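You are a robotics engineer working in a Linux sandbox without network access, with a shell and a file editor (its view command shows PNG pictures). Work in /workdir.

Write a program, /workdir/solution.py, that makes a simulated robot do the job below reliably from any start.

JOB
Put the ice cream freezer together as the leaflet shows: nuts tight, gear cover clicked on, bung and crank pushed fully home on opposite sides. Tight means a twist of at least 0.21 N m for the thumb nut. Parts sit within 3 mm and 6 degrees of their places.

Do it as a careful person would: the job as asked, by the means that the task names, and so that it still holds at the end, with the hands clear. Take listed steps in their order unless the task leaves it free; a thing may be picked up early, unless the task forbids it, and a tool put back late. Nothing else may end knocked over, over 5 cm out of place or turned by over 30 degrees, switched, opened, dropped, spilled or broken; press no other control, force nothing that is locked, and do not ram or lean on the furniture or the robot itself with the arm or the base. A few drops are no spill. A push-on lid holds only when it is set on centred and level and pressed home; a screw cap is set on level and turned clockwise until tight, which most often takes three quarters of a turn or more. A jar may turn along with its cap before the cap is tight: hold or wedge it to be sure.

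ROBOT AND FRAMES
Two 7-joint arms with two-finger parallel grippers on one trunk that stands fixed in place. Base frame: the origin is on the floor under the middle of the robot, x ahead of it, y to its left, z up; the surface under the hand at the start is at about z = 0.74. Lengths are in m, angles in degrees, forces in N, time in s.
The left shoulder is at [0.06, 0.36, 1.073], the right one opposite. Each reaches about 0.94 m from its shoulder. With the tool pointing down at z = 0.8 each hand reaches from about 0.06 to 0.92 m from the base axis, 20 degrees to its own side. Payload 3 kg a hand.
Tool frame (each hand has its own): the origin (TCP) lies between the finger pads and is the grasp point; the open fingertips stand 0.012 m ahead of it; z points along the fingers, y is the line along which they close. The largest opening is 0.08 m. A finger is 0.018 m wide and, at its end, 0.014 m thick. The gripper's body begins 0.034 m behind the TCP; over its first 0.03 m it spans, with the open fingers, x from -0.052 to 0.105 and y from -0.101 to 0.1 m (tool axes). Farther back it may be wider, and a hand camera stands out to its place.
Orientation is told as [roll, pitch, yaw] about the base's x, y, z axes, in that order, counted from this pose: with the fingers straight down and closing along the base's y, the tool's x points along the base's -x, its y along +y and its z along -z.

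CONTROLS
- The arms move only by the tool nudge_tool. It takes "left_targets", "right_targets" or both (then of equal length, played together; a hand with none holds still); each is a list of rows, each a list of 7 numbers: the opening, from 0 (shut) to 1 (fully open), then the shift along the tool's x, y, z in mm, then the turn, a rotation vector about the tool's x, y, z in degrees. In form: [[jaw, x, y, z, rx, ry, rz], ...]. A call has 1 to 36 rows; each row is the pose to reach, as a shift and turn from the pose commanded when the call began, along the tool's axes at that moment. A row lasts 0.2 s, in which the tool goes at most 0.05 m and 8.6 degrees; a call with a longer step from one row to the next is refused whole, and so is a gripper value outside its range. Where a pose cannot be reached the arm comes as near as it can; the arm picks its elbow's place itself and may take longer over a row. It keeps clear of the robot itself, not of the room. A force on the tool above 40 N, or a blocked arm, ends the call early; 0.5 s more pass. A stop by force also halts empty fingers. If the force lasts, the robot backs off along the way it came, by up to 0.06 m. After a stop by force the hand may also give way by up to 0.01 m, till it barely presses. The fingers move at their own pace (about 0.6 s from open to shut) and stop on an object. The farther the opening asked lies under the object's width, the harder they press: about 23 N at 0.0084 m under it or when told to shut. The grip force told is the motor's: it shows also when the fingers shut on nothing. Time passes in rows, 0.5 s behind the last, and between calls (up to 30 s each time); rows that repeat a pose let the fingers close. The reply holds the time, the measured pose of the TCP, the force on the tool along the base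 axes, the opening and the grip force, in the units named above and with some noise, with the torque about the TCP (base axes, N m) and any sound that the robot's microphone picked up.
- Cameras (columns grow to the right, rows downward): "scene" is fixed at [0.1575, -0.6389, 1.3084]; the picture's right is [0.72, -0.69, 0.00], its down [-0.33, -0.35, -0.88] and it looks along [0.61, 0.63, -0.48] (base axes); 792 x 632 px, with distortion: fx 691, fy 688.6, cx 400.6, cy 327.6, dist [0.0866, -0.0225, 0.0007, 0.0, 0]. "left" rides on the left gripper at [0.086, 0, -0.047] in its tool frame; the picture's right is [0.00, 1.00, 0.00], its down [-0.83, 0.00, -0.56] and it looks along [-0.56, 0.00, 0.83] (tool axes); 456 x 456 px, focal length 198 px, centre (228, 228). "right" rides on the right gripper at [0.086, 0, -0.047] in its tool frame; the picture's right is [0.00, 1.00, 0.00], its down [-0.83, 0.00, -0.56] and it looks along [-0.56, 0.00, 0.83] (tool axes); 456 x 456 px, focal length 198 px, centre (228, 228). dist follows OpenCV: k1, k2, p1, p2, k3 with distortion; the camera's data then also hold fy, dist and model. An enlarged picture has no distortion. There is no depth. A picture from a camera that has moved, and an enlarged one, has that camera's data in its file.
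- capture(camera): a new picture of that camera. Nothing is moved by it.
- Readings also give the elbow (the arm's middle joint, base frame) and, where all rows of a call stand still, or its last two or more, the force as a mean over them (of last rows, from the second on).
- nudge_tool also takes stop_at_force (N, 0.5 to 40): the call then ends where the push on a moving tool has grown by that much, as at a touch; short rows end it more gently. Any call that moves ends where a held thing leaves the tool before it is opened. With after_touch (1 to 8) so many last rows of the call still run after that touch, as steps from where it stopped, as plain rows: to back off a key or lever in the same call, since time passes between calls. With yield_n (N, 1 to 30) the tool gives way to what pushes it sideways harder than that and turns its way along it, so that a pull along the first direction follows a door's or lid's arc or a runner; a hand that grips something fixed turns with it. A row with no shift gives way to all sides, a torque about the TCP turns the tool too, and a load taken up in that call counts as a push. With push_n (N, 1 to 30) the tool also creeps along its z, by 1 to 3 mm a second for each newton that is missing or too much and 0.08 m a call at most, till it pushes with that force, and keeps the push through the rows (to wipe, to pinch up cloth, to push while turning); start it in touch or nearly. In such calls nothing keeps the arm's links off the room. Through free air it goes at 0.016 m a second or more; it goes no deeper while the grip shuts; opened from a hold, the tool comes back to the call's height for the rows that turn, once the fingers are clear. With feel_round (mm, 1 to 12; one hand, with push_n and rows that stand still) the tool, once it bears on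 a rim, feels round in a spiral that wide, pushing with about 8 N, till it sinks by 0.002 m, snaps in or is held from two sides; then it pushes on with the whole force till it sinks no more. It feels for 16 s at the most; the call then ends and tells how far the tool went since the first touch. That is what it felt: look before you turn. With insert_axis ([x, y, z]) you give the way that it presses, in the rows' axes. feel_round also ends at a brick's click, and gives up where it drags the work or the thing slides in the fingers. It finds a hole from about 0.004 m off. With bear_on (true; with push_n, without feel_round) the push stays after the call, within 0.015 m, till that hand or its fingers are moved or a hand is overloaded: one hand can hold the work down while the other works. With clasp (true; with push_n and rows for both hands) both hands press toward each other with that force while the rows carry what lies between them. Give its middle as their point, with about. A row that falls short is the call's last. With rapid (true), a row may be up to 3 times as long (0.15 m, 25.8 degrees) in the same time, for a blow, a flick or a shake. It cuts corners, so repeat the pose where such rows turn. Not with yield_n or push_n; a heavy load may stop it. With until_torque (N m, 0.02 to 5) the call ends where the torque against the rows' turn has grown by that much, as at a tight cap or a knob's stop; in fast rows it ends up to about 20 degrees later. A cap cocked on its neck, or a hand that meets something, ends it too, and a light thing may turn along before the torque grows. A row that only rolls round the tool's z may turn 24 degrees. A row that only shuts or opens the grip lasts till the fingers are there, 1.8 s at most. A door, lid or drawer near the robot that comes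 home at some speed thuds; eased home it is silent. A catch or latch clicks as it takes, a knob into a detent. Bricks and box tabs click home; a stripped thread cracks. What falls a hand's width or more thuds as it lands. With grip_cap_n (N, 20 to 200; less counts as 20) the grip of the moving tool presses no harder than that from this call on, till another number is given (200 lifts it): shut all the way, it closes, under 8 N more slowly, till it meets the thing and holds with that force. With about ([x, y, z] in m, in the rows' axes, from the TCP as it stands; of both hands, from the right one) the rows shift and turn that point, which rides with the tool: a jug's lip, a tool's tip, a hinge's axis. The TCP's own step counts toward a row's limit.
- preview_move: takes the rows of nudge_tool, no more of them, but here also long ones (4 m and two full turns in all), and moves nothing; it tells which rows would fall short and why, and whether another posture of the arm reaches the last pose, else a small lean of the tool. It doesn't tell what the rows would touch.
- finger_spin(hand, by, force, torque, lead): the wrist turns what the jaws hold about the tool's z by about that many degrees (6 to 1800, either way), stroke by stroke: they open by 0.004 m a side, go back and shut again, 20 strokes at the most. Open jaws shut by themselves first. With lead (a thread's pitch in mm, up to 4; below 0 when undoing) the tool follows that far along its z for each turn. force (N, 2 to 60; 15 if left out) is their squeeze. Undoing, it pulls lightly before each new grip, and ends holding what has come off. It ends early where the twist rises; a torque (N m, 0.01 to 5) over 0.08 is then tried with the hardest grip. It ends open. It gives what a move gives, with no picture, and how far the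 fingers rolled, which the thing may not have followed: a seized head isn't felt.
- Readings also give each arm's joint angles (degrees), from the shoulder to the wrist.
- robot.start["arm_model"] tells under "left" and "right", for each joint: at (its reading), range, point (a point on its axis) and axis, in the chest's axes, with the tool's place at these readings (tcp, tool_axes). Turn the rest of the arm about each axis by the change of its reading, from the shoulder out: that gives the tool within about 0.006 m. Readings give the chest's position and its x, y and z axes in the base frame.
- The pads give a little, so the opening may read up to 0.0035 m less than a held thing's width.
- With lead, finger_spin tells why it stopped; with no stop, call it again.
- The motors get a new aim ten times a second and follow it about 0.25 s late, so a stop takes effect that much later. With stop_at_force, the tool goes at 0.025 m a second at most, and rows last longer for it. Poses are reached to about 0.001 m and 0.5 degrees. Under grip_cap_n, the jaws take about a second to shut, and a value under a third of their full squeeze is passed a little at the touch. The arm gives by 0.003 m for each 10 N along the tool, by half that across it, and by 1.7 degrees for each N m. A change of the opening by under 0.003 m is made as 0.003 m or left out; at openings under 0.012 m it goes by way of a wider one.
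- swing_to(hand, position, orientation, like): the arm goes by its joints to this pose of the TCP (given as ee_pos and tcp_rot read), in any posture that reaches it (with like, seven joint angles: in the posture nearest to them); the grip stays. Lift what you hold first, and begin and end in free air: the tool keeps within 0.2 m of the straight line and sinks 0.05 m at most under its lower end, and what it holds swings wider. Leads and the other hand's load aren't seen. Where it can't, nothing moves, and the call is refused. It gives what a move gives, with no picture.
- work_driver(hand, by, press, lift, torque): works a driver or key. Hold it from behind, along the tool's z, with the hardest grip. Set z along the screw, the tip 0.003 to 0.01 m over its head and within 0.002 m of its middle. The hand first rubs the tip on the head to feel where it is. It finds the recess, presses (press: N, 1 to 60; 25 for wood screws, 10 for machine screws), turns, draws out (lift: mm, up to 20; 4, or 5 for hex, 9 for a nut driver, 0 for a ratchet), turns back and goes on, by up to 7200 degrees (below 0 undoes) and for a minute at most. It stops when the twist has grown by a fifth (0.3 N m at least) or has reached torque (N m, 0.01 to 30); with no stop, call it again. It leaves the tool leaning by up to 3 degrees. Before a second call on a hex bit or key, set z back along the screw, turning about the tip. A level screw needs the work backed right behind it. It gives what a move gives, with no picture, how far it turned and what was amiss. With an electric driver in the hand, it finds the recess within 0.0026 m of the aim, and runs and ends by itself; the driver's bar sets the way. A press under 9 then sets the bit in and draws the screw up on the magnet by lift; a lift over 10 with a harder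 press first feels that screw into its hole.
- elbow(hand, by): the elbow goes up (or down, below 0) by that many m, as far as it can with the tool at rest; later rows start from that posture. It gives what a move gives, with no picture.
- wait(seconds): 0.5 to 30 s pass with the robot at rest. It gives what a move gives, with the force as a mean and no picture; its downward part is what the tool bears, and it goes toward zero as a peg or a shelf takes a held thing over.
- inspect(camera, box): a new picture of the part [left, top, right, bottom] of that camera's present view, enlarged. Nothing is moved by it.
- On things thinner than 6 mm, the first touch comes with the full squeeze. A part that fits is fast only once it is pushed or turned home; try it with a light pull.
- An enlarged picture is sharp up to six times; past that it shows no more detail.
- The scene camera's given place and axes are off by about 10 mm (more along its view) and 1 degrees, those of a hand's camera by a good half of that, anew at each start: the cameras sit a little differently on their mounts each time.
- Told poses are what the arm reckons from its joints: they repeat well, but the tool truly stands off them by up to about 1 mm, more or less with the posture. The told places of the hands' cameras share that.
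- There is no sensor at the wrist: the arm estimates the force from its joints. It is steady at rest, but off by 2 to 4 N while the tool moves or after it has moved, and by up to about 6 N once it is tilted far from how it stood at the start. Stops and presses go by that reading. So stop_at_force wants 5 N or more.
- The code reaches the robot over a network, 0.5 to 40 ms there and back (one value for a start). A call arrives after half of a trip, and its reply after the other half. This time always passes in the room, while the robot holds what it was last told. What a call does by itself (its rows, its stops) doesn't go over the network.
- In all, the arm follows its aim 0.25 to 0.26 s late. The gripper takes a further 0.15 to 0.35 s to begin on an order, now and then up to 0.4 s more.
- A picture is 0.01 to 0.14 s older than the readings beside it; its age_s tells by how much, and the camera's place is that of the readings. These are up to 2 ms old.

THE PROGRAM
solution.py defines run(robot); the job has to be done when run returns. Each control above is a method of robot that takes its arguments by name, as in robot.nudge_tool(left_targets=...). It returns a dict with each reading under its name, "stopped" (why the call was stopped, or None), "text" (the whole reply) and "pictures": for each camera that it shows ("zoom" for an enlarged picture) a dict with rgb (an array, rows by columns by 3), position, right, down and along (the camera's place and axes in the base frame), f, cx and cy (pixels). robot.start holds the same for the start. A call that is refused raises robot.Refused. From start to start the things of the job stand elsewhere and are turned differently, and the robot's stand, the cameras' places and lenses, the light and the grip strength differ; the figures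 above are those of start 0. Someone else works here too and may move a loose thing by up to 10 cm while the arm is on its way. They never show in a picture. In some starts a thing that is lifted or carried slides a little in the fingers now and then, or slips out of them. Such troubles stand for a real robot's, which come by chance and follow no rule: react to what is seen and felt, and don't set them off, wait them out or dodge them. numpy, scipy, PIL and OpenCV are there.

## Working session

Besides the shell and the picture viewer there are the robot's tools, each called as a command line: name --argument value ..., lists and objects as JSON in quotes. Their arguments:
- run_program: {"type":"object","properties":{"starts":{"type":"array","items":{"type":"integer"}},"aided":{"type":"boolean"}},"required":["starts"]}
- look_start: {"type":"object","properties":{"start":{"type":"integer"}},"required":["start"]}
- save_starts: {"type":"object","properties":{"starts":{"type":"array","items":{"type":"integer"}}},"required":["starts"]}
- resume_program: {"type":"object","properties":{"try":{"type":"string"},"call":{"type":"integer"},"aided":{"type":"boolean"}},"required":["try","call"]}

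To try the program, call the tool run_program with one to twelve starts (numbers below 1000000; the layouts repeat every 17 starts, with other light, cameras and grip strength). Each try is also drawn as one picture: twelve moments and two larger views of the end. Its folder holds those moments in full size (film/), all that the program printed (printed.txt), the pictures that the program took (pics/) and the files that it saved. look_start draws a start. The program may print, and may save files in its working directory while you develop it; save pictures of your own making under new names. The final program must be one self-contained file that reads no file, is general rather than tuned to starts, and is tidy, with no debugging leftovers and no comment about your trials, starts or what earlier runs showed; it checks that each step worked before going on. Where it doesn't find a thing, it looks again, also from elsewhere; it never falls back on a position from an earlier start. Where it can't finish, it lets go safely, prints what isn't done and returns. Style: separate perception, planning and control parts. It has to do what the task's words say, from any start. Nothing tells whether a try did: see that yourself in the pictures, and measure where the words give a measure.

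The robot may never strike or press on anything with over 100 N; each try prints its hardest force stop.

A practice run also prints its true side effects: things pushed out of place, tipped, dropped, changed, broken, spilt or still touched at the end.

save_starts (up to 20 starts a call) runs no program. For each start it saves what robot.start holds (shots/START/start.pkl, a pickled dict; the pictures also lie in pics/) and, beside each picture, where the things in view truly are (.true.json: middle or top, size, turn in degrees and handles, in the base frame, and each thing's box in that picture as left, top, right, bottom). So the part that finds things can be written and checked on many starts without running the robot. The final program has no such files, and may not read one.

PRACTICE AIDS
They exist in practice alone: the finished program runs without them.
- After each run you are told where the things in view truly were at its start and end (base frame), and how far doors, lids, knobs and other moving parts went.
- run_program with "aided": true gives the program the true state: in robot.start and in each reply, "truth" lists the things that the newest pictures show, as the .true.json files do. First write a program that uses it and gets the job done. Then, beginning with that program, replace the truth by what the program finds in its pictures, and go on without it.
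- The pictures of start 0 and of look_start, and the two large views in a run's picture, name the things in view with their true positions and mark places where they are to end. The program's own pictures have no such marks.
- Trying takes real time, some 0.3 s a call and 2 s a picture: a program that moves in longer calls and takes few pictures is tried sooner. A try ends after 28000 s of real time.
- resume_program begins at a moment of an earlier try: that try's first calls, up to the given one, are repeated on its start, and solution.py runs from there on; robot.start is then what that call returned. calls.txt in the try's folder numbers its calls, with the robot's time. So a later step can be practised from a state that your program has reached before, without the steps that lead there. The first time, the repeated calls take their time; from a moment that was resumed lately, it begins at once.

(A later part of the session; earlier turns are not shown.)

```bash
cd /workdir/dev; cat p3_perception.py
```

```text
# ----------------------------------------------------------------------------
# Perception: finds the parts in the hand cameras' pictures by colour and edges
# ----------------------------------------------------------------------------

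SIDES = ("left", "right")
TABLE = 0.74
TABLE_AREA = (0.52, 1.10, -0.53, 0.73)
CAMERA = pose((0.086, 0, -0.047), np.c_[Y, unit((-0.827, 0, -0.562)), unit((-0.562, 0, 0.827))])
CAMERA_SIZE, CAMERA_FOCAL = 456, 198.0
MOUNT_SPREAD = np.array([5 * MM] * 3 + [0.01] * 3)
ARM_SPREAD = 0.4 * MM
COLOURS = ("wood", "brass", "green", "red", "steel", "dark")


def spread(xy=0.0, z=0.0, tilt=0.0, yaw=0.0):
    """How far a pose may be off, given in mm and degrees."""
    return np.r_[np.broadcast_to(xy, 2) * MM, z * MM, np.radians(np.broadcast_to(tilt, 2)), np.radians(yaw)] + 1e-6


def lattice(one_way, other_way, reach):
    """Shifts along two directions, 2 mm apart."""
    ticks = np.arange(-reach, reach + MM, 2 * MM)
    return np.array([a * one_way + b * other_way for a in ticks for b in ticks])


def ramp(value, low, high):
    return np.clip((value - low) / (high - low), 0, 1)


@dataclass(eq=False)
class Thing:
    """A part and what is known of its place. It rests on its carrier: the table, a hand or a part.

    It looks the same after a turn by its period (0: any turn). Its mark is a patch of plain colour
    to search for. The edges of a landmark help to place its carrier.
    """

    name: str
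    shape: Shape
    period: float = 0
    mark: tuple = (0, 0, 0)
    mark_radius: float = 0
    mark_colour: str = ""
    rest: np.ndarray = field(default_factory=pose)
    landmark: bool = False
    carrier: object = None
    local: np.ndarray = None

    @property
    def known(self):
        return self.local is not None and getattr(self.carrier, "known", True)

    @property
    def pose(self):
        return self.local if self.carrier is None else self.carrier.pose @ self.local

    @property
    def position(self):
        return self.pose[:3, 3]

    @property
    def spot(self):
        """Where its mark is."""
        return apply(self.pose, np.array(self.mark) * MM)

    @property
    def outline(self):
        return apply(self.pose, np.vstack(self.shape.hulls()))

    @property
    def yaw(self):
        return heading(self.pose @ inverse(self.rest))

    @property
    def holder(self):
        """The side of the hand that holds it, if any."""
        return getattr(self.carrier, "side", None)

    @property
    def kind(self):
        return self.name.split()[-1]

    def put(self, where, carrier=None):
        self.carrier = carrier
        self.local = where if carrier is None else inverse(carrier.pose) @ where

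    def lying(self, x, y, yaw):
        """Its pose on the table, with its mark at x, y."""
        mark = apply(self.rest, np.array(self.mark) * MM)
        return flat(x, y, TABLE, yaw) @ shift(-mark[0], -mark[1]) @ self.rest


def make_things():
    things = [
        Thing("tub", tub_shape(), 360, (0, 0, 120), 70, "wood"),
        Thing("frame", frame_shape(), 360, (0, 0, 12), 34, "green", landmark=True),
        Thing("cover", cover_shape(), 0, (0, 0, 22), 30, "green"),
        Thing("crank", crank_shape(), 360, (60, 0, -72), 12, "red", shift(z=12 * MM) @ turn(X, 90)),
        Thing("block", block_shape(), 90, (0, 0, 21), 42, "wood"),
        Thing("dasher", dasher_shape(), 180, (0, 0, 17), 42, "wood", shift(z=4 * MM)),
        Thing("can", can_shape(), 0, (0, 0, 140), 40, "dark"),
        Thing("lid", lid_shape(), 0, (0, 0, 12), 46, "steel"),
        Thing("gear", gear_shape(), 90, (0, 0, 8), 26, "brass"),
        Thing("bung", bung_shape(), 360, (-4, 0, 16), 11, "wood"),
        Thing("first nut", nut_shape(), 0, (0, 0, 13), 12, "brass"),
        Thing("second nut", nut_shape(), 0, (0, 0, 13), 12, "brass"),
    ]
    for name, side in (("first stud", 1), ("second stud", -1)):
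        things.append(Thing(name, stud_shape(), landmark=True, carrier=things[0], local=shift(y=side * STUD_SPAN * MM)))
    return {thing.name: thing for thing in things}


@dataclass(eq=False)
class Stance:
    """Where the hands stood for some pictures, and how far the camera's arm was truly off."""

    side: str
    tools: dict
    gaps: dict
    offset: np.ndarray = field(default_factory=lambda: np.zeros(3))


class View:
    """One picture, with its colour and edge maps."""

    def __init__(self, picture, stance):
        self.stance, self.side = stance, stance.side
        self.rgb = np.asarray(picture["rgb"])
        axes = Rotation.from_matrix(np.c_[picture["right"], picture["down"], picture["along"]]).as_matrix()
        self.told = pose(picture["position"], axes)
        self.focal, self.centre = picture["f"], np.array([picture["cx"], picture["cy"]]) - 0.5
        self.size = np.array(self.rgb.shape[1::-1])
        self.image = cv2.GaussianBlur(16 * np.sqrt(self.rgb.astype(np.float32) + 4), (0, 0), 0.8)
        self.noise = float(np.median(np.linalg.norm(self.image[::3, 2::3] - self.image[::3, :-2:3], axis=2))) / 2
        self.table_colour = None
        self._colours, self._edges, self._reduced = None, None, {}

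    def reduced(self, factor):
        """The same picture with fewer pixels."""
        if factor <= 1:
            return self
        if factor not in self._reduced:
            size = self.size // factor
            rgb = cv2.resize(self.rgb[:size[1] * factor, :size[0] * factor], size, interpolation=cv2.INTER_AREA)
            cx, cy = (self.centre + 0.5) / factor
            right, down, along, position = self.told[:3].T
            view = View(dict(rgb=rgb, right=right, down=down, along=along, position=position,
                             f=self.focal / factor, cx=cx, cy=cy), self.stance)
            view.table_colour, view.noise = self.table_colour, self.noise
            self._reduced[factor] = view
        return self._reduced[factor]

    def logs(self):
        """Red against green, blue against green, and brightness."""
        v = np.log(cv2.GaussianBlur(self.rgb.astype(np.float32), (0, 0), 0.7) + 6)
        return np.dstack([v[..., 0] - v[..., 1], v[..., 2] - v[..., 1], v.max(2)])

    def colour(self, name):
        if self._colours is None:
            logs = self.logs()
            a, b = logs[..., 0] - self.table_colour[0], logs[..., 1] - self.table_colour[1]
            bare = (abs(a) < 0.04) & (abs(b) < 0.04)
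            light = logs[..., 2] - (np.median(logs[..., 2][bare]) if bare.mean() > 0.05 else self.table_colour[2])
            red = ramp(a + b, 0.3, 0.55)
            grey = ramp(a - b, 0.04, 0.1) * (1 - ramp(a - b, 0.3, 0.45)) * ramp(a, -0.04, 0.0)
            maps = {
                "wood": ramp(a, 0.08, 0.16) * ramp(-b, 0.1, 0.2) * (1 - ramp(-a - b, 0.25, 0.45)) * (1 - red),
                "brass": ramp(a, -0.02, 0.06) * ramp(-b, 0.15, 0.3) * ramp(-a - b, 0.08, 0.22),
                "green": ramp(-a, 0.02, 0.12) * ramp(-b, 0.05, 0.13),
                "red": red,
                "steel": grey * ramp(light, -0.45, -0.15),
                "dark": grey * ramp(-light, 0.1, 0.45),
            }
            maps["brass"] = np.maximum(maps["brass"], 0.5 * ramp(self.rgb[..., :2].min(2), 235, 250))
            self._colours = {key: (255 * value).astype(np.uint8) for key, value in maps.items()}
        return self._colours[name]

    def edge_maps(self):
        """How strong an edge runs near each pixel, for eight directions of its normal."""
        if self._edges is None:
            gx, gy = (cv2.Sobel(self.image, cv2.CV_32F, i, 1 - i, scale=1 / 8) for i in (1, 0))
            xx, xy, yy = (gx * gx).sum(2), (gx * gy).sum(2), (gy * gy).sum(2)
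            angles = np.arange(8) * np.pi / 8
            along = [np.sqrt(np.maximum(c * c * xx + 2 * c * s * xy + s * s * yy, 0))
                     for c, s in zip(np.cos(angles), np.sin(angles))]
            maps = [np.sqrt(ramp(along[k] - along[k - 4], 1.5 * self.noise, 1.5 * self.noise + 14)) for k in range(8)]
            self._edges = np.array([cv2.GaussianBlur(255 * m, (0, 0), 1.2) for m in maps]).astype(np.uint8)
        return self._edges

    def pixels(self, local):
        return local[..., :2] / np.maximum(local[..., 2:], 1e-3) * self.focal + self.centre

    def inside(self, uv, margin=3):
        return ((uv >= margin) & (uv < self.size - 1 - margin)).all(-1)

    def lookup(self, uv):
        at = np.clip(np.rint(uv), 0, self.size - 1).astype(int)
        return at[..., 1], at[..., 0]


@dataclass
class Edges:
    """The edges of one part as measured in one picture."""

    thing: Thing
    view: View
    points: np.ndarray
    pixels: np.ndarray
    normals: np.ndarray
    found: np.ndarray
    scale: float


class Scene:
    """What is known of all parts and of the cameras' true places on the hands."""

    def __init__(self):
        self.things = make_things()
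        self.mounts = {side: np.zeros(6) for side in SIDES}
        self.mount_weight = np.diag(np.tile(MOUNT_SPREAD, 2) ** -2.0)
        self.table_colours = {}

    def __getitem__(self, name):
        return self.things[name]

    def known(self, but=()):
        return [thing for thing in self.things.values() if thing.known and thing not in but]

    def pieces(self, thing):
        """The part and what it carries, each with its pose in the part's frame."""
        carried = {other: other.local for other in self.things.values() if other.carrier is thing}
        return {thing: np.eye(4), **carried}

    def view(self, picture, stance):
        view = View(picture, stance)
        if view.side not in self.table_colours:
            grid = np.mgrid[0.55:0.9:0.005, -0.5:0.7:0.005].reshape(2, -1).T
            uv = self.project(view, np.c_[grid, np.full(len(grid), TABLE)])
            samples = view.logs()[view.lookup(uv[view.inside(uv) & (uv[:, 1] < 0.6 * view.size[1])])]
            self.table_colours[view.side] = np.median(samples, axis=0)
        view.table_colour = self.table_colours[view.side]
        return view

    def camera(self, view):
        return moved(view.told @ twist(self.mounts[view.side]), view.stance.offset)

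    def project(self, view, points):
        return view.pixels(apply(inverse(self.camera(view)), points))

    def tool(self, view, side):
        tool = view.stance.tools[side]
        return moved(tool, view.stance.offset) if side == view.side else tool

    def pose_in(self, view, thing):
        return self.tool(view, thing.holder) @ thing.local if thing.holder else thing.pose

    def solids(self, view, but=()):
        found = [(thing.shape, self.pose_in(view, thing)) for thing in self.known(but)]
        for side in SIDES:
            found.append((hand_shape(round(view.stance.gaps[side], 3), side != view.side), self.tool(view, side)))
        return found

    def visible(self, view, thing, where, points):
        """Which of the part's points show in the picture when it stands there."""
        eye, world = self.camera(view)[:3, 3], apply(where, points)
        seen = view.inside(self.project(view, world))
        pieces = self.pieces(thing)
        for shape, at in [(piece.shape, where @ local) for piece, local in pieces.items()] + self.solids(view, pieces):
            if seen.any():
                back = inverse(at)
                seen[seen] = ~shape.hides(apply(back, world[seen]), apply(back, eye))
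        return seen

    def edge_points(self, view, thing, where):
        eye, found = self.camera(view)[:3, 3], []
        for piece, local in self.pieces(thing).items():
            if piece is thing or piece.landmark:
                points, tangents = piece.shape.edges(apply(inverse(where @ local), eye))
                found.append((apply(local, points), tangents @ local[:3, :3].T))
        points, tangents = map(np.vstack, zip(*found))
        seen = self.visible(view, thing, where, points)
        return points[seen], tangents[seen]

    def face_points(self, view, thing, where):
        points, normals, colours = thing.shape.skin()
        toward = unit(apply(inverse(where), self.camera(view)[:3, 3]) - points)
        facing = np.random.RandomState(0).permutation(np.flatnonzero((toward * normals).sum(1) > 0.3))
        chosen = np.concatenate([facing[colours[facing] == name][:150] for name in COLOURS])
        chosen = chosen[self.visible(view, thing, where, points[chosen])]
        return points[chosen], colours[chosen]

    def normals(self, view, where, points, tangents):
        uv = self.project(view, apply(where, points))
        along = unit(self.project(view, apply(where, points + 0.1 * MM * tangents)) - uv)
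        return uv, np.c_[-along[:, 1], along[:, 0]]

    def scale(self, view, point):
        """Pixels to the metre at that point."""
        return view.focal / max(apply(inverse(self.camera(view)), point)[2], 0.02)

    # Searching

    def seeds(self, thing, views, count, step=4 * MM):
        """The places on the table that best show the colour of the part's mark."""
        x0, x1, y0, y1 = TABLE_AREA
        grid = np.moveaxis(np.mgrid[x0:x1:step, y0:y1:step], 0, -1)
        height = TABLE + apply(thing.rest, np.array(thing.mark) * MM)[2]
        points = np.dstack([grid, np.full(grid.shape[:2], height)])
        total, weight = np.zeros(grid.shape[:2]), np.zeros(grid.shape[:2])
        for view in views:
            covered = np.zeros(view.rgb.shape[:2], np.uint8)
            for shape, at in self.solids(view, but=[thing]):
                for corners in shape.hulls():
                    local = apply(inverse(self.camera(view)) @ at, corners)
                    if (local[:, 2] > 0.01).sum() > 2:
                        hull = cv2.convexHull(view.pixels(local[local[:, 2] > 0.01]).astype(np.int32))
                        cv2.fillConvexPoly(covered, hull, 1)
            uv = self.project(view, points)
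            at = view.lookup(uv)
            usable = view.inside(uv) & (covered[at] == 0)
            total += usable * view.colour(thing.mark_colour)[at] / 255
            weight += usable
        evidence = total / (weight + 0.3)
        radius = thing.mark_radius * MM / step
        evidence = cv2.GaussianBlur(evidence, (0, 0), 0.6 * radius) - 0.5 * cv2.GaussianBlur(evidence, (0, 0), 1.6 * radius)
        found = []
        while len(found) < count and evidence.max() > 0.05:
            at = np.unravel_index(evidence.argmax(), evidence.shape)
            found.append(grid[at])
            evidence[np.linalg.norm(grid - grid[at], axis=2) < max(thing.mark_radius, 18) * MM] = 0
        return found

    def match(self, thing, views, where, offsets):
        """How well edges and colours fit the part there, for each of the shifts."""
        total, weight = np.zeros(len(offsets)), 0.0
        for view in views:
            view = view.reduced(round(self.scale(view, apply(where, thing.shape.ball()[0])) / 900))
            points, tangents = self.edge_points(view, thing, where)
            if len(points) < 12:
                continue
            normals = self.normals(view, where, points, tangents)[1]
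< truncated lines 344-349 >
...n set(colours):
                chosen = colours == name
                score += 0.5 * view.colour(name)[rows[:, chosen], columns[:, chosen]].sum(1) / 255 / len(faces)
            share = len(points) * min(self.scale(view, where[:3, 3]), 1500)
            total, weight = total + share * score, weight + share
        return total / (weight + 1e-9)

    def best_near(self, thing, views, place, reach, yaws):
        """The best pose on the table with the mark within reach of that place, and its score."""
        ticks = np.linspace(-reach, reach, 2 * int(np.clip(reach / (2 * MM), 2, 7)) + 1)
        offsets = np.array([(x, y, 0) for x in ticks for y in ticks])
        scores = np.array([self.match(thing, views, thing.lying(*place, yaw), offsets) for yaw in yaws])
        i, k = np.unravel_index(scores.argmax(), scores.shape)
        return place + offsets[k, :2], yaws[i], scores[i, k]

    def search_near(self, thing, views, place):
        step = 15 if thing.name == "bung" else 10
        yaws = np.arange(0, thing.period, step) if thing.period else [0]
        place, yaw, _ = self.best_near(thing, views, place, max(0.5 * thing.mark_radius, 10) * MM, yaws)
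        yaws = yaw + np.linspace(-0.6, 0.6, 7) * step if thing.period else [0]
        place, yaw, score = self.best_near(thing, views, place, 6 * MM, yaws)
        return thing.lying(*place, yaw), score

    def find(self, thing, views):
        """Searches the whole table for the part; tells whether it was found."""
        thing.put(None)
        best, best_score = None, 0.0
        for place in self.seeds(thing, views, 4):
            where = self.search_near(thing, self.best_views(views, np.r_[place, TABLE], 3), place)[0]
            thing.put(where)
            self.fit({thing: self.on_table(thing)}, views, (3, 2, 1))
            if thing.name == "tub":
                self.count_staves(views)
                self.fit({thing: self.on_table(thing)}, views, (3, 2, 1))
            edges, colour = self.agreement(thing, views)
            if edges > 0.4 and colour > 0.4 and edges + 0.5 * colour > best_score:
                best, best_score = thing.pose, edges + 0.5 * colour
            thing.put(None)
            if best_score > 1.1:
                break
        thing.put(best)
        return thing.known

    def count_staves(self, views):
        """Turns the tub by whole staves till its lugs and its spout fit best."""
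        tub = self["tub"]
        turns = [tub.pose @ turn(Z, 22.5 * k) for k in range(16)]
        tub.put(max(turns, key=lambda where: self.match(tub, views, where, np.zeros((1, 3)))[0]))

    def find_dasher(self, views):
        """Looks for the dasher upright in its block."""
        dasher, block = self["dasher"], self["block"]
        dasher.put(None)
        if block.known:
            views = self.best_views(views, block.position + 0.1 * Z, 3)
            dasher.put(self.search_near(dasher, views, block.position[:2])[0], block)
            self.fit({dasher: spread(xy=1, yaw=10)}, views, (3, 2, 1))
            if self.agreement(dasher, views)[0] < 0.35:
                dasher.put(None)
        return dasher.known

    def confirm(self, thing, views, reach=8 * MM, angle=12):
        """Measures a part on the table anew; tells whether it still lies about where it was."""
        before, carrier = thing.pose, thing.carrier
        yaws = thing.yaw + (np.arange(-angle, angle + 1, 4) if thing.period else np.zeros(1))
        place, yaw, _ = self.best_near(thing, views, thing.spot[:2], reach, yaws)
        thing.put(thing.lying(*place, yaw), carrier)
        self.fit({thing: self.on_table(thing)}, views, (4, 2.5, 1.5, 0.8), arm_spread=1e-6)
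        if not self.shows(thing, views):
            thing.put(before, carrier)
            return False
        return True

    def track(self, thing, views, freedom, turns, offsets):
        """Measures a part near its pose; tells whether it shows there.

        Where it fits poorly, it is also tried at the best of these other poses and shifts.
        """
        def refit(where):
            thing.put(where, thing.carrier)
            self.fit({thing: freedom}, views, (3, 2, 1, 0.6), arm_spread=1e-6)
            return self.agreement(thing, views)[0], thing.pose

        before = thing.pose
        results = [refit(before)]
        if results[0][0] < 0.85:
            scores = np.array([self.match(thing, views, where, offsets) for where in turns])
            i, k = np.unravel_index(scores.argmax(), scores.shape)
            edges, where = refit(moved(turns[i], offsets[k]))
            results.append((edges - 0.05, where))
        thing.put(max(results, key=lambda result: result[0])[1], thing.carrier)
        if not self.shows(thing, views):
            thing.put(before, thing.carrier)
            return False
        return True

    def track_tub(self, views):
        tub = self["tub"]
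        tub.put(tub.lying(*tub.position[:2], tub.yaw))
        turns = [tub.pose @ turn(Z, angle) for angle in (-6, -3, 0, 3, 6)]
        return self.track(tub, views, spread(xy=3, z=1, tilt=0.3, yaw=2), turns, lattice(X, Y, 24 * MM))

    def track_load(self, thing, views):
        """Measures how a part sits between the fingers, where it may have slid or swung."""
        tool = thing.carrier.pose
        turns = [tool @ turn(Y, angle) @ thing.local for angle in range(-30, 31, 6)]
        freedom = spread(xy=(1.5, 0.5), z=1.0, tilt=(1.0, 3.0), yaw=2.0)
        return self.track(thing, views, freedom, turns, lattice(tool[:3, 0], tool[:3, 2], 12 * MM))

    def track_fitted(self, thing, views, way=None):
        """Measures a part on the tub: across its seat and, if its way in is given, along that."""
        freedom = spread(xy=1.5, z=0.3, yaw=4 if thing.period else 0)
        turns = [thing.pose @ turn(Z, angle) for angle in (range(-42, 45, 6) if 0 < thing.period < 360 else [0])]
        if way is None:
            return self.track(thing, views, freedom, turns, lattice(X, Y, 6 * MM))
        freedom[:3] += 2 * MM * abs(way)
        return self.track(thing, views, freedom, turns, np.outer(np.arange(-30, 3) * MM, way))

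    def shows(self, thing, views):
        edges, colour = self.agreement(thing, views)
        return edges > 0.65 or (edges > 0.4 and colour > 0.3)

    def best_views(self, views, point, count):
        showing = [view for view in views if view.inside(self.project(view, point), 12)]
        return sorted(showing, key=lambda view: -self.scale(view, point))[:count]

    @staticmethod
    def on_table(thing):
        return spread(xy=10, yaw=15 if thing.period else 0)

    # Fitting

    def measure(self, view, thing, reach):
        """Finds the part's edges in the picture, at most this many mm from where they are expected."""
        where = self.pose_in(view, thing)
        points, tangents = self.edge_points(view, thing, where)
        if len(points) < 6:
            return None
        uv, normals = self.normals(view, where, points, tangents)
        scale = self.scale(view, apply(where, points.mean(0)))
        span = int(max(2, reach * MM * scale)) + 1
        steps = np.arange(-span - 1, span + 2)
        profile = 0
        for aside in range(-2, 3):
            at = uv[:, None] + steps[None, :, None] * normals[:, None] + aside * normals[:, None, ::-1] * (1, -1)
            profile = profile + cv2.remap(view.image, at.astype(np.float32), None, cv2.INTER_LINEAR,
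                                          borderMode=cv2.BORDER_REPLICATE) / 5
        slope, steps = np.linalg.norm(profile[:, 2:] - profile[:, :-2], axis=2) / 2, steps[2:-2]
        before, here, after = slope[:, :-2], slope[:, 1:-1], slope[:, 2:]
        peak = (here > before) & (here >= after) & (here > 0.7 + 1.5 * view.noise)
        merit = peak * np.sqrt(here) * np.exp(-0.5 * (steps / (0.6 * span)) ** 2)
        at = np.arange(len(points)), merit.argmax(1)
        fine = np.clip(0.5 * (before[at] - after[at]) / (before[at] - 2 * here[at] + after[at] - 1e-6), -0.5, 0.5)
        return Edges(thing, view, points, uv + (steps[at[1]] + fine)[:, None] * normals, normals, merit[at] > 0, scale)

    def misses(self, edges):
        """How far the model's edges lie from the measured ones, in m."""
        world = apply(self.pose_in(edges.view, edges.thing), edges.points)
        return ((self.project(edges.view, world) - edges.pixels) * edges.normals).sum(1) / edges.scale

    def fit(self, spreads, views, reaches, calibrate=False, arm_spread=ARM_SPREAD):
        """Moves the parts, within their spreads, onto their edges in the pictures.

        A held part moves in its hand's frame. With calibrate, the cameras' mounts are fitted too.
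        """
        things, stances = list(spreads), list(dict.fromkeys(view.stance for view in views))
        columns = {thing: 12 + 6 * i + np.arange(6) for i, thing in enumerate(things)}
        columns.update({stance: 12 + 6 * len(things) + 3 * i + np.arange(3) for i, stance in enumerate(stances)})
        columns.update({side: 6 * i + np.arange(6) for i, side in enumerate(SIDES)})
        prior = np.diag(np.concatenate([[1e-7] * 12, *spreads.values(), [arm_spread] * 3 * len(stances)]) ** -2.0)
        if calibrate:
            prior[:12, :12] = self.mount_weight
        gone = np.concatenate([np.zeros(12 + 6 * len(things))] + [stance.offset for stance in stances])
        for reach in reaches:
            measured = [edges for view in views for thing in things if (edges := self.measure(view, thing, reach))]
            for loosening in (3.0, 1.5, 1.0):
                weight, pull = prior.copy(), -prior @ gone
                for edges in measured:
                    used, jacobian = self.jacobian(edges, columns)
                    miss = self.misses(edges)
                    grain = max(0.15 * MM, 0.4 / edges.scale)
                    trust = edges.found / (1 + (miss / loosening / max(1.5 * grain, reach * MM / 3)) ** 2) ** 2
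                    trust /= grain ** 2 * (2 + len(miss) / 30)
                    weight[np.ix_(used, used)] += jacobian.T @ (jacobian * trust[:, None])
                    pull[used] -= jacobian.T @ (trust * miss)
                step = np.linalg.solve(weight, pull)
                gone += step
                for side in SIDES:
                    self.mounts[side] = self.mounts[side] + calibrate * step[columns[side]]
                for stance in stances:
                    stance.offset = stance.offset + step[columns[stance]]
                for thing in things:
                    if thing.holder:
                        thing.local = twist(step[columns[thing]]) @ thing.local
                    else:
                        at = pose(thing.position)
                        thing.put(at @ twist(step[columns[thing]]) @ inverse(at) @ thing.pose, thing.carrier)
        return np.linalg.inv(np.linalg.inv(weight)[:12, :12])

    def jacobian(self, edges, columns):
        view, thing = edges.view, edges.thing
        camera, where = self.camera(view), self.pose_in(view, thing)
        world = apply(where, edges.points)
        local = apply(inverse(camera), world)
        across = np.c_[edges.normals, -(edges.normals * local[:, :2]).sum(1) / local[:, 2]]
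        across *= view.focal / local[:, 2:] / edges.scale
        way = across @ camera[:3, :3].T
        pivot = self.tool(view, thing.holder) if thing.holder else pose(where[:3, 3])
        jacobian = np.c_[way @ pivot[:3, :3], np.cross(world - pivot[:3, 3], way) @ pivot[:3, :3],
                         -across, -np.cross(local, across), -way * (thing.holder != view.side)]
        return np.r_[columns[thing], columns[view.side], columns[view.stance]], jacobian

    def agreement(self, thing, views):
        """The shares of the part's edges and of its faces that the pictures bear out."""
        edge_hits, face_hits = [], []
        for view in views:
            edges = self.measure(view, thing, 1.0)
            if edges:
                near = abs(self.misses(edges)) < max(0.6 * MM, 0.9 / edges.scale)
                edge_hits.append((edges.found & near, min(edges.scale, 2000)))
                where = self.pose_in(view, thing)
                faces, colours = self.face_points(view, thing, where)
                rows, columns = view.lookup(self.project(view, apply(where, faces)))
                hits = [view.colour(name)[row, column] / 255 for name, row, column in zip(colours, rows, columns)]
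                face_hits.append((hits, min(edges.scale, 2000)))
        return tuple(sum(np.sum(hits) * w for hits, w in kind) / (sum(len(hits) * w for hits, w in kind) + 5000)
                     for kind in (edge_hits, face_hits))

    def calibrate(self, things, views):
        """Learns where the cameras truly sit from parts seen in several stances."""
        spreads = {thing: self.on_table(thing) for thing in things}
        self.mount_weight = self.fit(spreads, views, (2, 1, 0.7), calibrate=True)

    def find_tub(self, views):
        """Finds the tub and a first guess of the cameras' mounts; tells whether it was found."""
        tub = self["tub"]
        tub.put(None)
        for place in self.seeds(tub, views, 1):
            showing = self.best_views(views, np.r_[place, TABLE + 0.12], 12)
            stances = {view.stance: [other for other in showing if other.stance is view.stance] for view in showing}
            poses = [self.search_near(tub, group[:1], place)[0] for group in stances.values()]
            yaws = np.array([heading(where) for where in poses])
            agreeing = abs(wrap(yaws[:, None] - yaws)) < 10
            yaw = yaws[agreeing.sum(1).argmax()]
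            places = np.array([self.best_near(tub, group[:1], place, 30 * MM, [yaw])[0] for group in stances.values()])
            tub.put(flat(*np.median(places, axis=0), TABLE, yaw))
            for stance, seen_at in zip(stances, places):
                stance.offset = np.r_[tub.position[:2] - seen_at, 0]
            spreads = {tub: self.on_table(tub)}
            self.fit(spreads, showing, (6, 4, 3, 2), arm_spread=10 * MM)
            self.count_staves(showing)
            self.fit(spreads, showing, (3, 2, 1), calibrate=True)
            if min(self.agreement(tub, showing)) < 0.4:
                tub.put(None)
        return tub.known


def box_round(points, margin=8 * MM):
    """The square of a hand camera's view that holds these points (in its frame); None if none shows."""
    points = points[points[:, 2] > 0.03]
    uv = points[:, :2] / points[:, 2:] * CAMERA_FOCAL + CAMERA_SIZE / 2
    if not ((uv > 0) & (uv < CAMERA_SIZE)).all(1).any():
        return None
    low, high = np.clip(uv.min(0), 0, CAMERA_SIZE), np.clip(uv.max(0), 0, CAMERA_SIZE)
    half = int(np.clip((high - low).max() / 2 + CAMERA_FOCAL * margin / points[:, 2].mean(), CAMERA_SIZE / 12, CAMERA_SIZE / 2))
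    middle = np.clip(np.rint((low + high) / 2), half, CAMERA_SIZE - half)
    return [*(middle - half), *(middle + half)]
```

resume_program --try "025_start1" --call 325 --aided true

```text
start 1: the program ran to its end; ended at 800 s after 173 calls; force stops 0; side effects: none; picture: runs/028_start1/film.png
truly, at the start (base frame, m): wooden freezer tub middle [0.806, 0.104, 0.839], turned -84.0 degrees; cream can middle [0.8, 0.302, 0.81], turned -78.0 degrees; dasher middle [0.79, 0.429, 0.841], turned -96.0 degrees; can lid middle [0.666, 0.331, 0.754], turned -91.0 degrees; gear frame middle [0.747, -0.123, 0.755], turned -82.0 degrees; drive gear middle [0.587, 0.436, 0.751], turned -82.0 degrees; freezer crank middle [0.684, -0.297, 0.752], turned -68.0 degrees; wooden bung middle [0.592, 0.221, 0.75], turned -92.0 degrees; gear cover middle [0.838, -0.323, 0.761], turned -13.0 degrees; thumb nut middle [0.595, 0.16, 0.747], turned -4.0 degrees; thumb nut middle [0.584, 0.031, 0.747], turned -2.0 degrees
truly, at the end (base frame, m): wooden freezer tub middle [0.67, 0.051, 0.839], turned -133.0 degrees; cream can middle [0.672, 0.054, 0.824], turned -92.0 degrees; can lid middle [0.672, 0.054, 0.9], turned -98.0 degrees; gear frame middle [0.648, 0.029, 0.933], turned -134.0 degrees; drive gear middle [0.672, 0.055, 0.939], turned -131.0 degrees; freezer crank middle [0.675, -0.296, 0.752], turned -74.0 degrees; wooden bung middle [0.747, 0.133, 0.845], turned -133.0 degrees; gear cover middle [0.755, -0.314, 0.762], turned -158.0 degrees; thumb nut middle [0.596, 0.125, 0.935], turned -31.0 degrees; thumb nut middle [0.747, -0.018, 0.935], turned 23.0 degrees; ice cream freezer leaflet middle [1.049, -0.279, 0.873], turned -85.0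 degrees
470 ['cover'] the load slipped out of the right hand
472 ['cover'] the cover is not where it should be
488 ['cover'] the cover is not where it should be
498 ['cover'] the cover is not where it should be
STOP 498 Trouble('the cover is not where it should be') ['go_on:2218', 'persist:1711', 'g:2173', 'fit:1836', 'insert:2003', 'pick_up:1640', 'g:2173', 'grip:1614']
```

```bash
cd /workdir/dev; cat p4_planning.py p5_control.py
```

```text
# ----------------------------------------------------------------------------
# Planning: what an arm can reach, how far it stays from things, and its ways
# ----------------------------------------------------------------------------

SHOULDERS = {"left": np.array([0.06, 0.36, 1.073]), "right": np.array([0.06, -0.36, 1.073])}
UPPER_ARM, FOREARM, WRIST_OFFSET, HAND_LENGTH = 0.3266, 0.3928, 0.088, 0.207
ROLL_MIDDLE, ROLL_RANGE = -45.0, 164.0
DOWN = pose(axes=np.diag([-1.0, 1.0, -1.0]))
FULL_GAP = 0.08
TUB_FOOT = 0.065


def tool_pose(position, yaw=0.0, pitch=0.0, roll=0.0):
    return pose(position) @ turn(Z, yaw) @ turn(Y, pitch) @ turn(X, roll) @ DOWN


def aimed_at(point, distance, yaw, pitch=0.0):
    """The tool pose from which the hand's camera looks at the point."""
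    axes = tool_pose((0, 0, 0), yaw, pitch)
    return moved(axes, point - apply(axes @ CAMERA, distance * Z))


@dataclass
class Posture:
    """The arm behind a tool pose, with its elbow up."""

    elbow: np.ndarray
    wrist: np.ndarray
    flange: np.ndarray
    slack: float
    swivel: float
    bend: float
    roll: float

    @classmethod
    def of(cls, side, tool):
        shoulder, axis = SHOULDERS[side], tool[:3, 2]
        flange = tool[:3, 3] - HAND_LENGTH * axis
        forearm = unit(unit(flange - shoulder) - 0.3 * Z)
        for _ in range(4):
            across = unit(forearm - (forearm @ axis) * axis)
            wrist = flange - WRIST_OFFSET * across
            span, way = np.linalg.norm(wrist - shoulder), unit(wrist - shoulder)
            ahead = min((UPPER_ARM ** 2 - FOREARM ** 2 + span ** 2) / (2 * span), UPPER_ARM)
            up = unit(Z - way[2] * way)
            elbow = shoulder + ahead * way + np.sqrt(max(UPPER_ARM ** 2 - ahead ** 2, 0)) * up
            link = unit(wrist - elbow)
            forearm = unit(link - 0.215 * unit(up - (up @ link) * link))
        sideways = np.cross(way, up)
        swivel = np.degrees(np.arctan2(axis @ sideways, axis @ np.cross(forearm, sideways)))
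        bend = np.degrees(np.arccos(np.clip(forearm @ axis, -1, 1)))
        roll = np.degrees(np.arctan2(across @ tool[:3, 1], -across @ tool[:3, 0])) * (-1 if side == "left" else 1)
        return cls(elbow, wrist, flange, UPPER_ARM + FOREARM - span, swivel, bend, wrap(roll - ROLL_MIDDLE))

    def possible(self, margin=1.0):
        return (self.slack > 2 * MM + 6 * MM * margin and abs(self.roll) < ROLL_RANGE - 10 * margin
                and self.bend > 6 + 10 * margin and abs(self.swivel) < 130 - 15 * margin)

    @property
    def strain(self):
        return ramp(-self.slack, -0.04, 0) ** 2 + ramp(abs(self.roll), 110, ROLL_RANGE) ** 2 + ramp(-self.bend, -35, -10) ** 2


def distance_to_link(points, a, b):
    share = np.clip((points - a) @ (b - a) / ((b - a) @ (b - a)), 0, 1)
    return np.linalg.norm(points - a - share[:, None] * (b - a), axis=1)


class Surroundings:
    """Everything that one hand has to keep clear of, as points."""

    FAR = 0.04

    def __init__(self, solids):
        self.clouds = []
        for shape, where in solids:
            centre, radius = shape.ball()
            self.clouds.append((apply(where, shape.skin(6 * MM)[0]), apply(where, centre), radius))

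    def near(self, centre, radius):
        clouds = [points for points, middle, size in self.clouds if np.linalg.norm(middle - centre) < size + radius + self.FAR]
        points = np.vstack(clouds + [np.empty((0, 3))])
        return points[np.linalg.norm(points - centre, axis=1) < radius + self.FAR]

    def room_for(self, shape, where):
        centre, radius = shape.ball()
        points = self.near(apply(where, centre), radius)
        return float(np.min(shape.distance(apply(inverse(where), points)), initial=self.FAR))

    def room_for_arm(self, side, tool, gap):
        hand, arm = hand_shape(round(gap, 3)), Posture.of(side, tool)
        body = apply(tool, np.vstack(hand.hulls()[6:]))
        room = min(self.room_for(hand, tool), body[:, 2].min() - TABLE)
        for a, b, radius in ((arm.flange, arm.wrist, 0.06), (arm.wrist, arm.elbow, 0.095)):
            points = self.near((a + b) / 2, np.linalg.norm(b - a) / 2 + radius)
            room = min(room, np.min(distance_to_link(points, a, b), initial=min(a[2], b[2]) - TABLE) - radius)
        return room


def spin_between(start, goal):
    """How much of the turn from one pose to the other goes about the vertical."""
    _, _, z, w = Rotation.from_matrix(goal[:3, :3] @ start[:3, :3].T).as_quat()
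    return wrap(2 * np.degrees(np.arctan2(z, w)))


def upright(tool):
    return tool_pose(tool[:3, 3], spin_between(DOWN, tool))


def sweep(start, goal, step, angle, laps=0):
    """Poses from start to goal: along a line, turning about the vertical and leaning over evenly."""
    spin = spin_between(start, goal) + 360 * laps
    tip = rotation_of(turn(Z, -spin) @ pose(axes=goal[:3, :3] @ start[:3, :3].T))
    way = goal[:3, 3] - start[:3, 3]
    count = max(1, int(np.ceil(max(np.linalg.norm(way) / step, np.hypot(spin, np.linalg.norm(tip)) / angle))))
    return [pose(start[:3, 3] + share * way) @ turn(Z, share * spin) @ turn(tip, share) @ pose(axes=start[:3, :3])
            for share in np.arange(1, count + 1) / count]


def way_between(side, start, goal, step=0.015, angle=4.0):
    """The sweep that turns the way round that the wrist allows."""
    def winding(laps):
        rolls = [Posture.of(side, tool).roll for tool in [start] + sweep(start, goal, 0.1, 30, laps)]
        return abs(np.unwrap(rolls, period=360)).max() + abs(laps)

    return sweep(start, goal, step, angle, min((0, 1, -1), key=winding))


def lifted(side, tool, height):
    """The tool raised to at least that height, and drawn in as far as the arm needs."""
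    tool = moved(tool, max(height - tool[2, 3], 0) * Z)
    inward = unit((SHOULDERS[side] - tool[:3, 3]) * (1, 1, 0))
    return moved(tool, inward * max(15 * MM - Posture.of(side, tool).slack, 0) * 1.2)


def route_corners(side, start, goal):
    """Ways worth trying, the simplest first: straight, lifted, and lifted with the hand upright."""
    yield [start, goal]
    for height in np.arange(min(start[2, 3], goal[2, 3]) + 0.04, 1.27, 0.04):
        first, last = lifted(side, start, height), lifted(side, goal, height)
        yield [start, first, last, goal]
        if max(lean(start @ DOWN), lean(goal @ DOWN)) > 12:
            yield [start, first, lifted(side, upright(first), height), lifted(side, upright(last), height), last, goal]


def plan_route(side, start, goal, gap, load, surroundings):
    """A clear way for the hand and its load, as lists of poses; None if there is none."""
    def room(tool):
        free = surroundings.room_for_arm(side, tool, gap)
        return min(free, surroundings.room_for(load.shape, tool @ load.local)) if load else free

    ends = [(tool[:3, 3], room(tool)) for tool in (start, goal)]
    least_bend = min([22.0] + [Posture.of(side, tool).bend - 4 for tool in (start, goal)])
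    best, best_margin = None, 0.3
    for corners in route_corners(side, start, goal):
        legs = [way_between(side, a, b) for a, b in zip(corners, corners[1:]) if not np.allclose(a, b, atol=1e-4)]
        margin = 1.0
        for tool in itertools.chain(*legs):
            arm = Posture.of(side, tool)
            wanted = min([15 * MM] + [0.7 * free + 0.05 * np.linalg.norm(tool[:3, 3] - end) for end, free in ends])
            margin = min(margin, (room(tool) + MM) / (abs(wanted) + MM)) if arm.possible(0) and arm.bend > least_bend else 0
            if margin <= best_margin:
                break
        else:
            best, best_margin = legs, margin
            if margin == 1.0:
                break
    return best


@dataclass
class Grasp:
    """A tool pose in a part's frame, the part's width there and the opening to come with.

    A makeshift grasp only serves to move the part on the table.
    """

    tool: np.ndarray
    width: float
    opening: float
    cost: float = 0.0
    makeshift: bool = False


def grasps_for(thing):
    def made(point, yaws, pitches, width, opening, cost=0.0, makeshift=False):
        return [Grasp(inverse(thing.rest) @ tool_pose(np.array(point) * MM, yaw, pitch), width * MM, opening * MM,
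                      cost + abs(pitch - pitches[0]) / 20, makeshift) for yaw in yaws for pitch in pitches]

    def round_about(grasps, angles):
        return [replace(grasp, tool=turn(Z, angle) @ grasp.tool) for angle in angles for grasp in grasps]

    anyway, square_on, both_ways = range(0, 360, 15), range(0, 360, 90), (0, 180)
    if thing.kind == "tub":
        return (round_about(made((0, 84, 150), both_ways, (0,), 12, 44), np.arange(16) * 22.5)
                + round_about(made((104, 0, 179), both_ways, (0,), 28, 48, 1), (0, 90, -90)))
    if thing.kind == "can":
        return round_about(made((0, 45.2, 134), both_ways, (0, -12, -24, -34), 4, 20), anyway)
    if thing.kind == "dasher":
        return made((0, 0, 187), square_on, (0, -10, -20, -30), 6.9, 30)
    if thing.kind == "lid":
        return made((0, 0, 31), anyway, (0, -15, 15, -25), 30, 50)
    if thing.kind == "frame":
        return [grasp for x in (50, 62, 76) for grasp in made((x, 0, 22), both_ways, (0, -15, 15), 22, 40, (x - 50) / 20)]
    if thing.kind == "nut":
        return made((0, 0, 13.5), anyway, (0,), 27, 48) + made((0, 0, 16), anyway, (20, -20, 32), 27, 48, 2, True)
    if thing.kind == "gear":
        return made((0, 0, 23), square_on, (0, -15, 15, -25, 25), 19.2, 36)
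    if thing.kind == "cover":
        return made((0, 0, 42), anyway, (0, -12, -24, -32), 24, 46)
    if thing.kind == "bung":
        return made((-13, 0, 16.5), (180,), (40, 34), 20, 40) + made((-9, 0, 15), both_ways, (0, 20, -20, 35), 20, 40, 2, True)
    return made((9, 0, 17), (0,), (30, 20, 10, 0), 24, 42) + made((8, 0, 15), (180,), (0, -20), 24, 42, 2, True)


def tool_cost(side, tools, gap, surroundings):
    """How awkward these tool poses are; infinite if one is out of reach or lacks room."""
    arms = [Posture.of(side, tool) for tool in tools]
    if not all(arm.possible() for arm in arms):
        return np.inf
    room = min(surroundings.room_for_arm(side, tool, gap) for tool in tools)
    if room < 3 * MM:
        return np.inf
    farthest = max(apply(tool, np.vstack(hand_shape(FULL_GAP).hulls()))[:, 0].max() for tool in tools)
    return 2 * max(arm.strain for arm in arms) + 2 * ramp(-room, -0.02, 0) ** 2 + 50 * max(farthest - 0.93, 0)


@dataclass
class Choice:
    """A hand and a grasp that bring a part to a goal."""

    side: str
    grasp: Grasp
    goal: np.ndarray
    cost: float


class GraspPlanner:
    """Chooses among a part's grasps in given surroundings."""

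    def __init__(self, grasps, surroundings, sides=SIDES):
        self.grasps, self.surroundings, self.sides, self.costs = grasps, surroundings, sides, {}

    def cost(self, side, tool, gap, approach):
        key = side, *np.round(tool[:3].ravel(), 3)
        if key not in self.costs:
            self.costs[key] = tool_cost(side, [tool, moved(tool, approach)], gap, self.surroundings)
        return self.costs[key]

    def choose(self, start, goals, approach=0.04 * Z):
        """The best way to bring the part from the start to one of the goals; None if there is none."""
        best, least = None, np.inf
        for side, grasp in itertools.product(self.sides, self.grasps if goals else []):
            tool = start @ grasp.tool
            base = grasp.cost + 3 * abs(tool[1, 3] - SHOULDERS[side][1])
            if base < least and (base := base + self.cost(side, tool, grasp.opening, 0.04 * Z)) < least:
                for goal in goals:
                    total = base + apart(tool, goal @ grasp.tool)[1] / 300
                    if total < least and (total := total + self.cost(side, goal @ grasp.tool, grasp.width + 0.012, approach)) < least:
                        best, least = Choice(side, grasp, goal, total), total
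        return best


def free_places(thing, taken):
    """Places for the part on the table, within easy reach and away from the taken points; the nearest first."""
    grid = np.mgrid[0.55:0.8:0.02, -0.46:0.64:0.02].reshape(2, -1).T
    size = np.linalg.norm((thing.outline - thing.spot)[:, :2], axis=1).max()
    room = cKDTree(taken[:, :2]).query(grid)[0] - size
    usable = (room > 0.015) & (grid[:, 0] - size > TABLE_AREA[0] + 0.02)
    merit = np.linalg.norm(grid - thing.spot[:2], axis=1) - 3 * np.minimum(room, 0.05)
    return [grid[i] for i in np.argsort(merit) if usable[i]]


def drag_twist(start, goal, hold):
    """The twist on a grip that drags the tub from start to goal, as a lever of its friction."""
    spin, way = np.radians(spin_between(start, goal)), goal[:3, 3] - start[:3, 3]
    levers = [np.cross(where[:3, :3] @ hold[:3, 3], way)[2] for where in [start] + sweep(start, goal, 0.04, 20)]
    return np.abs(TUB_FOOT ** 2 * spin - np.array(levers)).max() / np.hypot(np.linalg.norm(way), TUB_FOOT * spin)


# ----------------------------------------------------------------------------
# Control: moves the hands and takes pictures
# ----------------------------------------------------------------------------

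class Trouble(Exception):
    """Something went otherwise than planned."""


class Rig:
    """The robot with its newest readings."""

    def __init__(self, robot):
        self.robot, self.reading = robot, robot.start
        self.hands = {side: Hand(self, side) for side in SIDES}
        self.clicks = 0

    def act(self, control, **arguments):
        """Runs a control; tells why it stopped early, if it did."""
        try:
            self.reading = getattr(self.robot, control)(**arguments)
        except self.robot.Refused as refusal:
            raise Trouble(f"{control} was refused: {refusal}") from None
        self.clicks += sum("click" in line for line in self.reading["text"].splitlines() if line.startswith("heard"))
        return self.reading["stopped"]

    def stance(self, side):
        return Stance(side, {key: hand.pose for key, hand in self.hands.items()},
                      {key: hand.gap for key, hand in self.hands.items()})

    def picture(self, side, box=None):
        if box is None:
            return self.robot.capture(camera=side)["pictures"][side]
        return self.robot.inspect(camera=side, box=[int(round(edge)) for edge in box])["pictures"]["zoom"]


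class Hand:
    """One arm with its gripper."""

    def __init__(self, rig, side):
        self.rig, self.side = rig, side
        self.opening, self.held_width = FULL_GAP, 0.0

    def read(self, name):
        return self.rig.reading[f"{self.side}_{name}"]

    @property
    def pose(self):
        return tool_pose(self.read("ee_pos"), *self.read("tcp_rot")[::-1])

    @property
    def gap(self):
        return self.read("finger_gap")

    @property
    def slipped(self):
        """Whether the jaws have shut where they held something."""
        return self.gap < self.held_width / 2

    @property
    def twist(self):
        """The torque on the tool against a turn about its z."""
        return -float(self.pose[:3, 2] @ self.read("wrist_torque"))

    @property
    def wound(self):
        """How far the wrist is turned about the tool's z from the middle of its range."""
        return (self.read("joint angles")[6] - ROLL_MIDDLE) * (1 if self.side == "right" else -1)

    def play(self, rows, **options):
        """Plays rows of shift (mm) and turn; tells why the call stopped, if it did."""
        targets = [[self.opening / FULL_GAP, *map(float, row)] for row in rows]
        stopped = self.rig.act("nudge_tool", **{f"{self.side}_targets": targets}, **options)
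        if self.slipped:
            raise Trouble(f"the load slipped out of the {self.side} hand")
        return stopped

    def follow(self, poses, **options):
        while poses:
            steps = [inverse(self.pose) @ tool for tool in poses[:36]]
            steps = list(itertools.takewhile(lambda step: np.linalg.norm(rotation_of(step)) < 165, steps))
            if stopped := self.play([np.r_[step[:3, 3] / MM, rotation_of(step)] for step in steps], **options):
                return stopped
            distance, angle = apart(self.pose, poses[len(steps) - 1])
            if distance > 0.015 or angle > 5:
                raise Trouble(f"the {self.side} arm fell short")
            poses = poses[len(steps):]
        return None

    def move(self, goal, step=0.02, angle=6.0, **options):
        return self.follow(sweep(self.pose, goal, step, angle), **options)

    def shift_by(self, offset, step=0.02, **options):
        return self.move(moved(self.pose, offset), step, **options)

    def set_jaws(self, opening):
        if opening != self.opening:
            self.opening, self.held_width = opening, 0.0
            self.play(np.zeros((2, 6)))

    def take_hold(self, width):
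        """Shuts the jaws; tells whether they met something about that wide."""
        self.set_jaws(0.0)
        if max(width - 4.5 * MM, MM) < self.gap < width + 2.5 * MM:
            self.held_width = self.gap
        return self.held_width > 0

    def roll(self, degrees, opening, step=24.0, lead=0.0, **options):
        """Sets the jaws and turns the hand about its axis, going ahead by the lead for each turn."""
        self.opening, count = opening, max(int(np.ceil(abs(degrees) / step)), 1)
        angles = np.r_[0, 0, np.arange(1, count + 1) / count * degrees]
        return self.play([(0, 0, lead / MM * angle / 360, 0, 0, angle) for angle in angles], **options)

    def feel_for_hole(self, way):
        """Feels round with the load, pushing it along the way, till it sinks in."""
        axis = [float(part) for part in self.pose[:3, :3].T @ way]
        self.play(np.zeros((2, 6)), push_n=9, feel_round=3, insert_axis=axis)

    def press(self, point, way, force):
        """Presses on the point with the fingertips, along the way; tells whether the force was reached."""
        corners = np.array([(9, 0, 12), (-9, 0, 12)]) * MM @ self.pose[:3, :3].T
        touching = pose(point - max(corners, key=lambda corner: corner @ way), self.pose[:3, :3])
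        self.move(moved(touching, -6 * MM * way), step=0.008)
        stopped = self.move(moved(touching, 0.046 * way), step=1.5 * MM, stop_at_force=force)
        self.shift_by(-0.02 * way, step=0.008)
        return bool(stopped)
```

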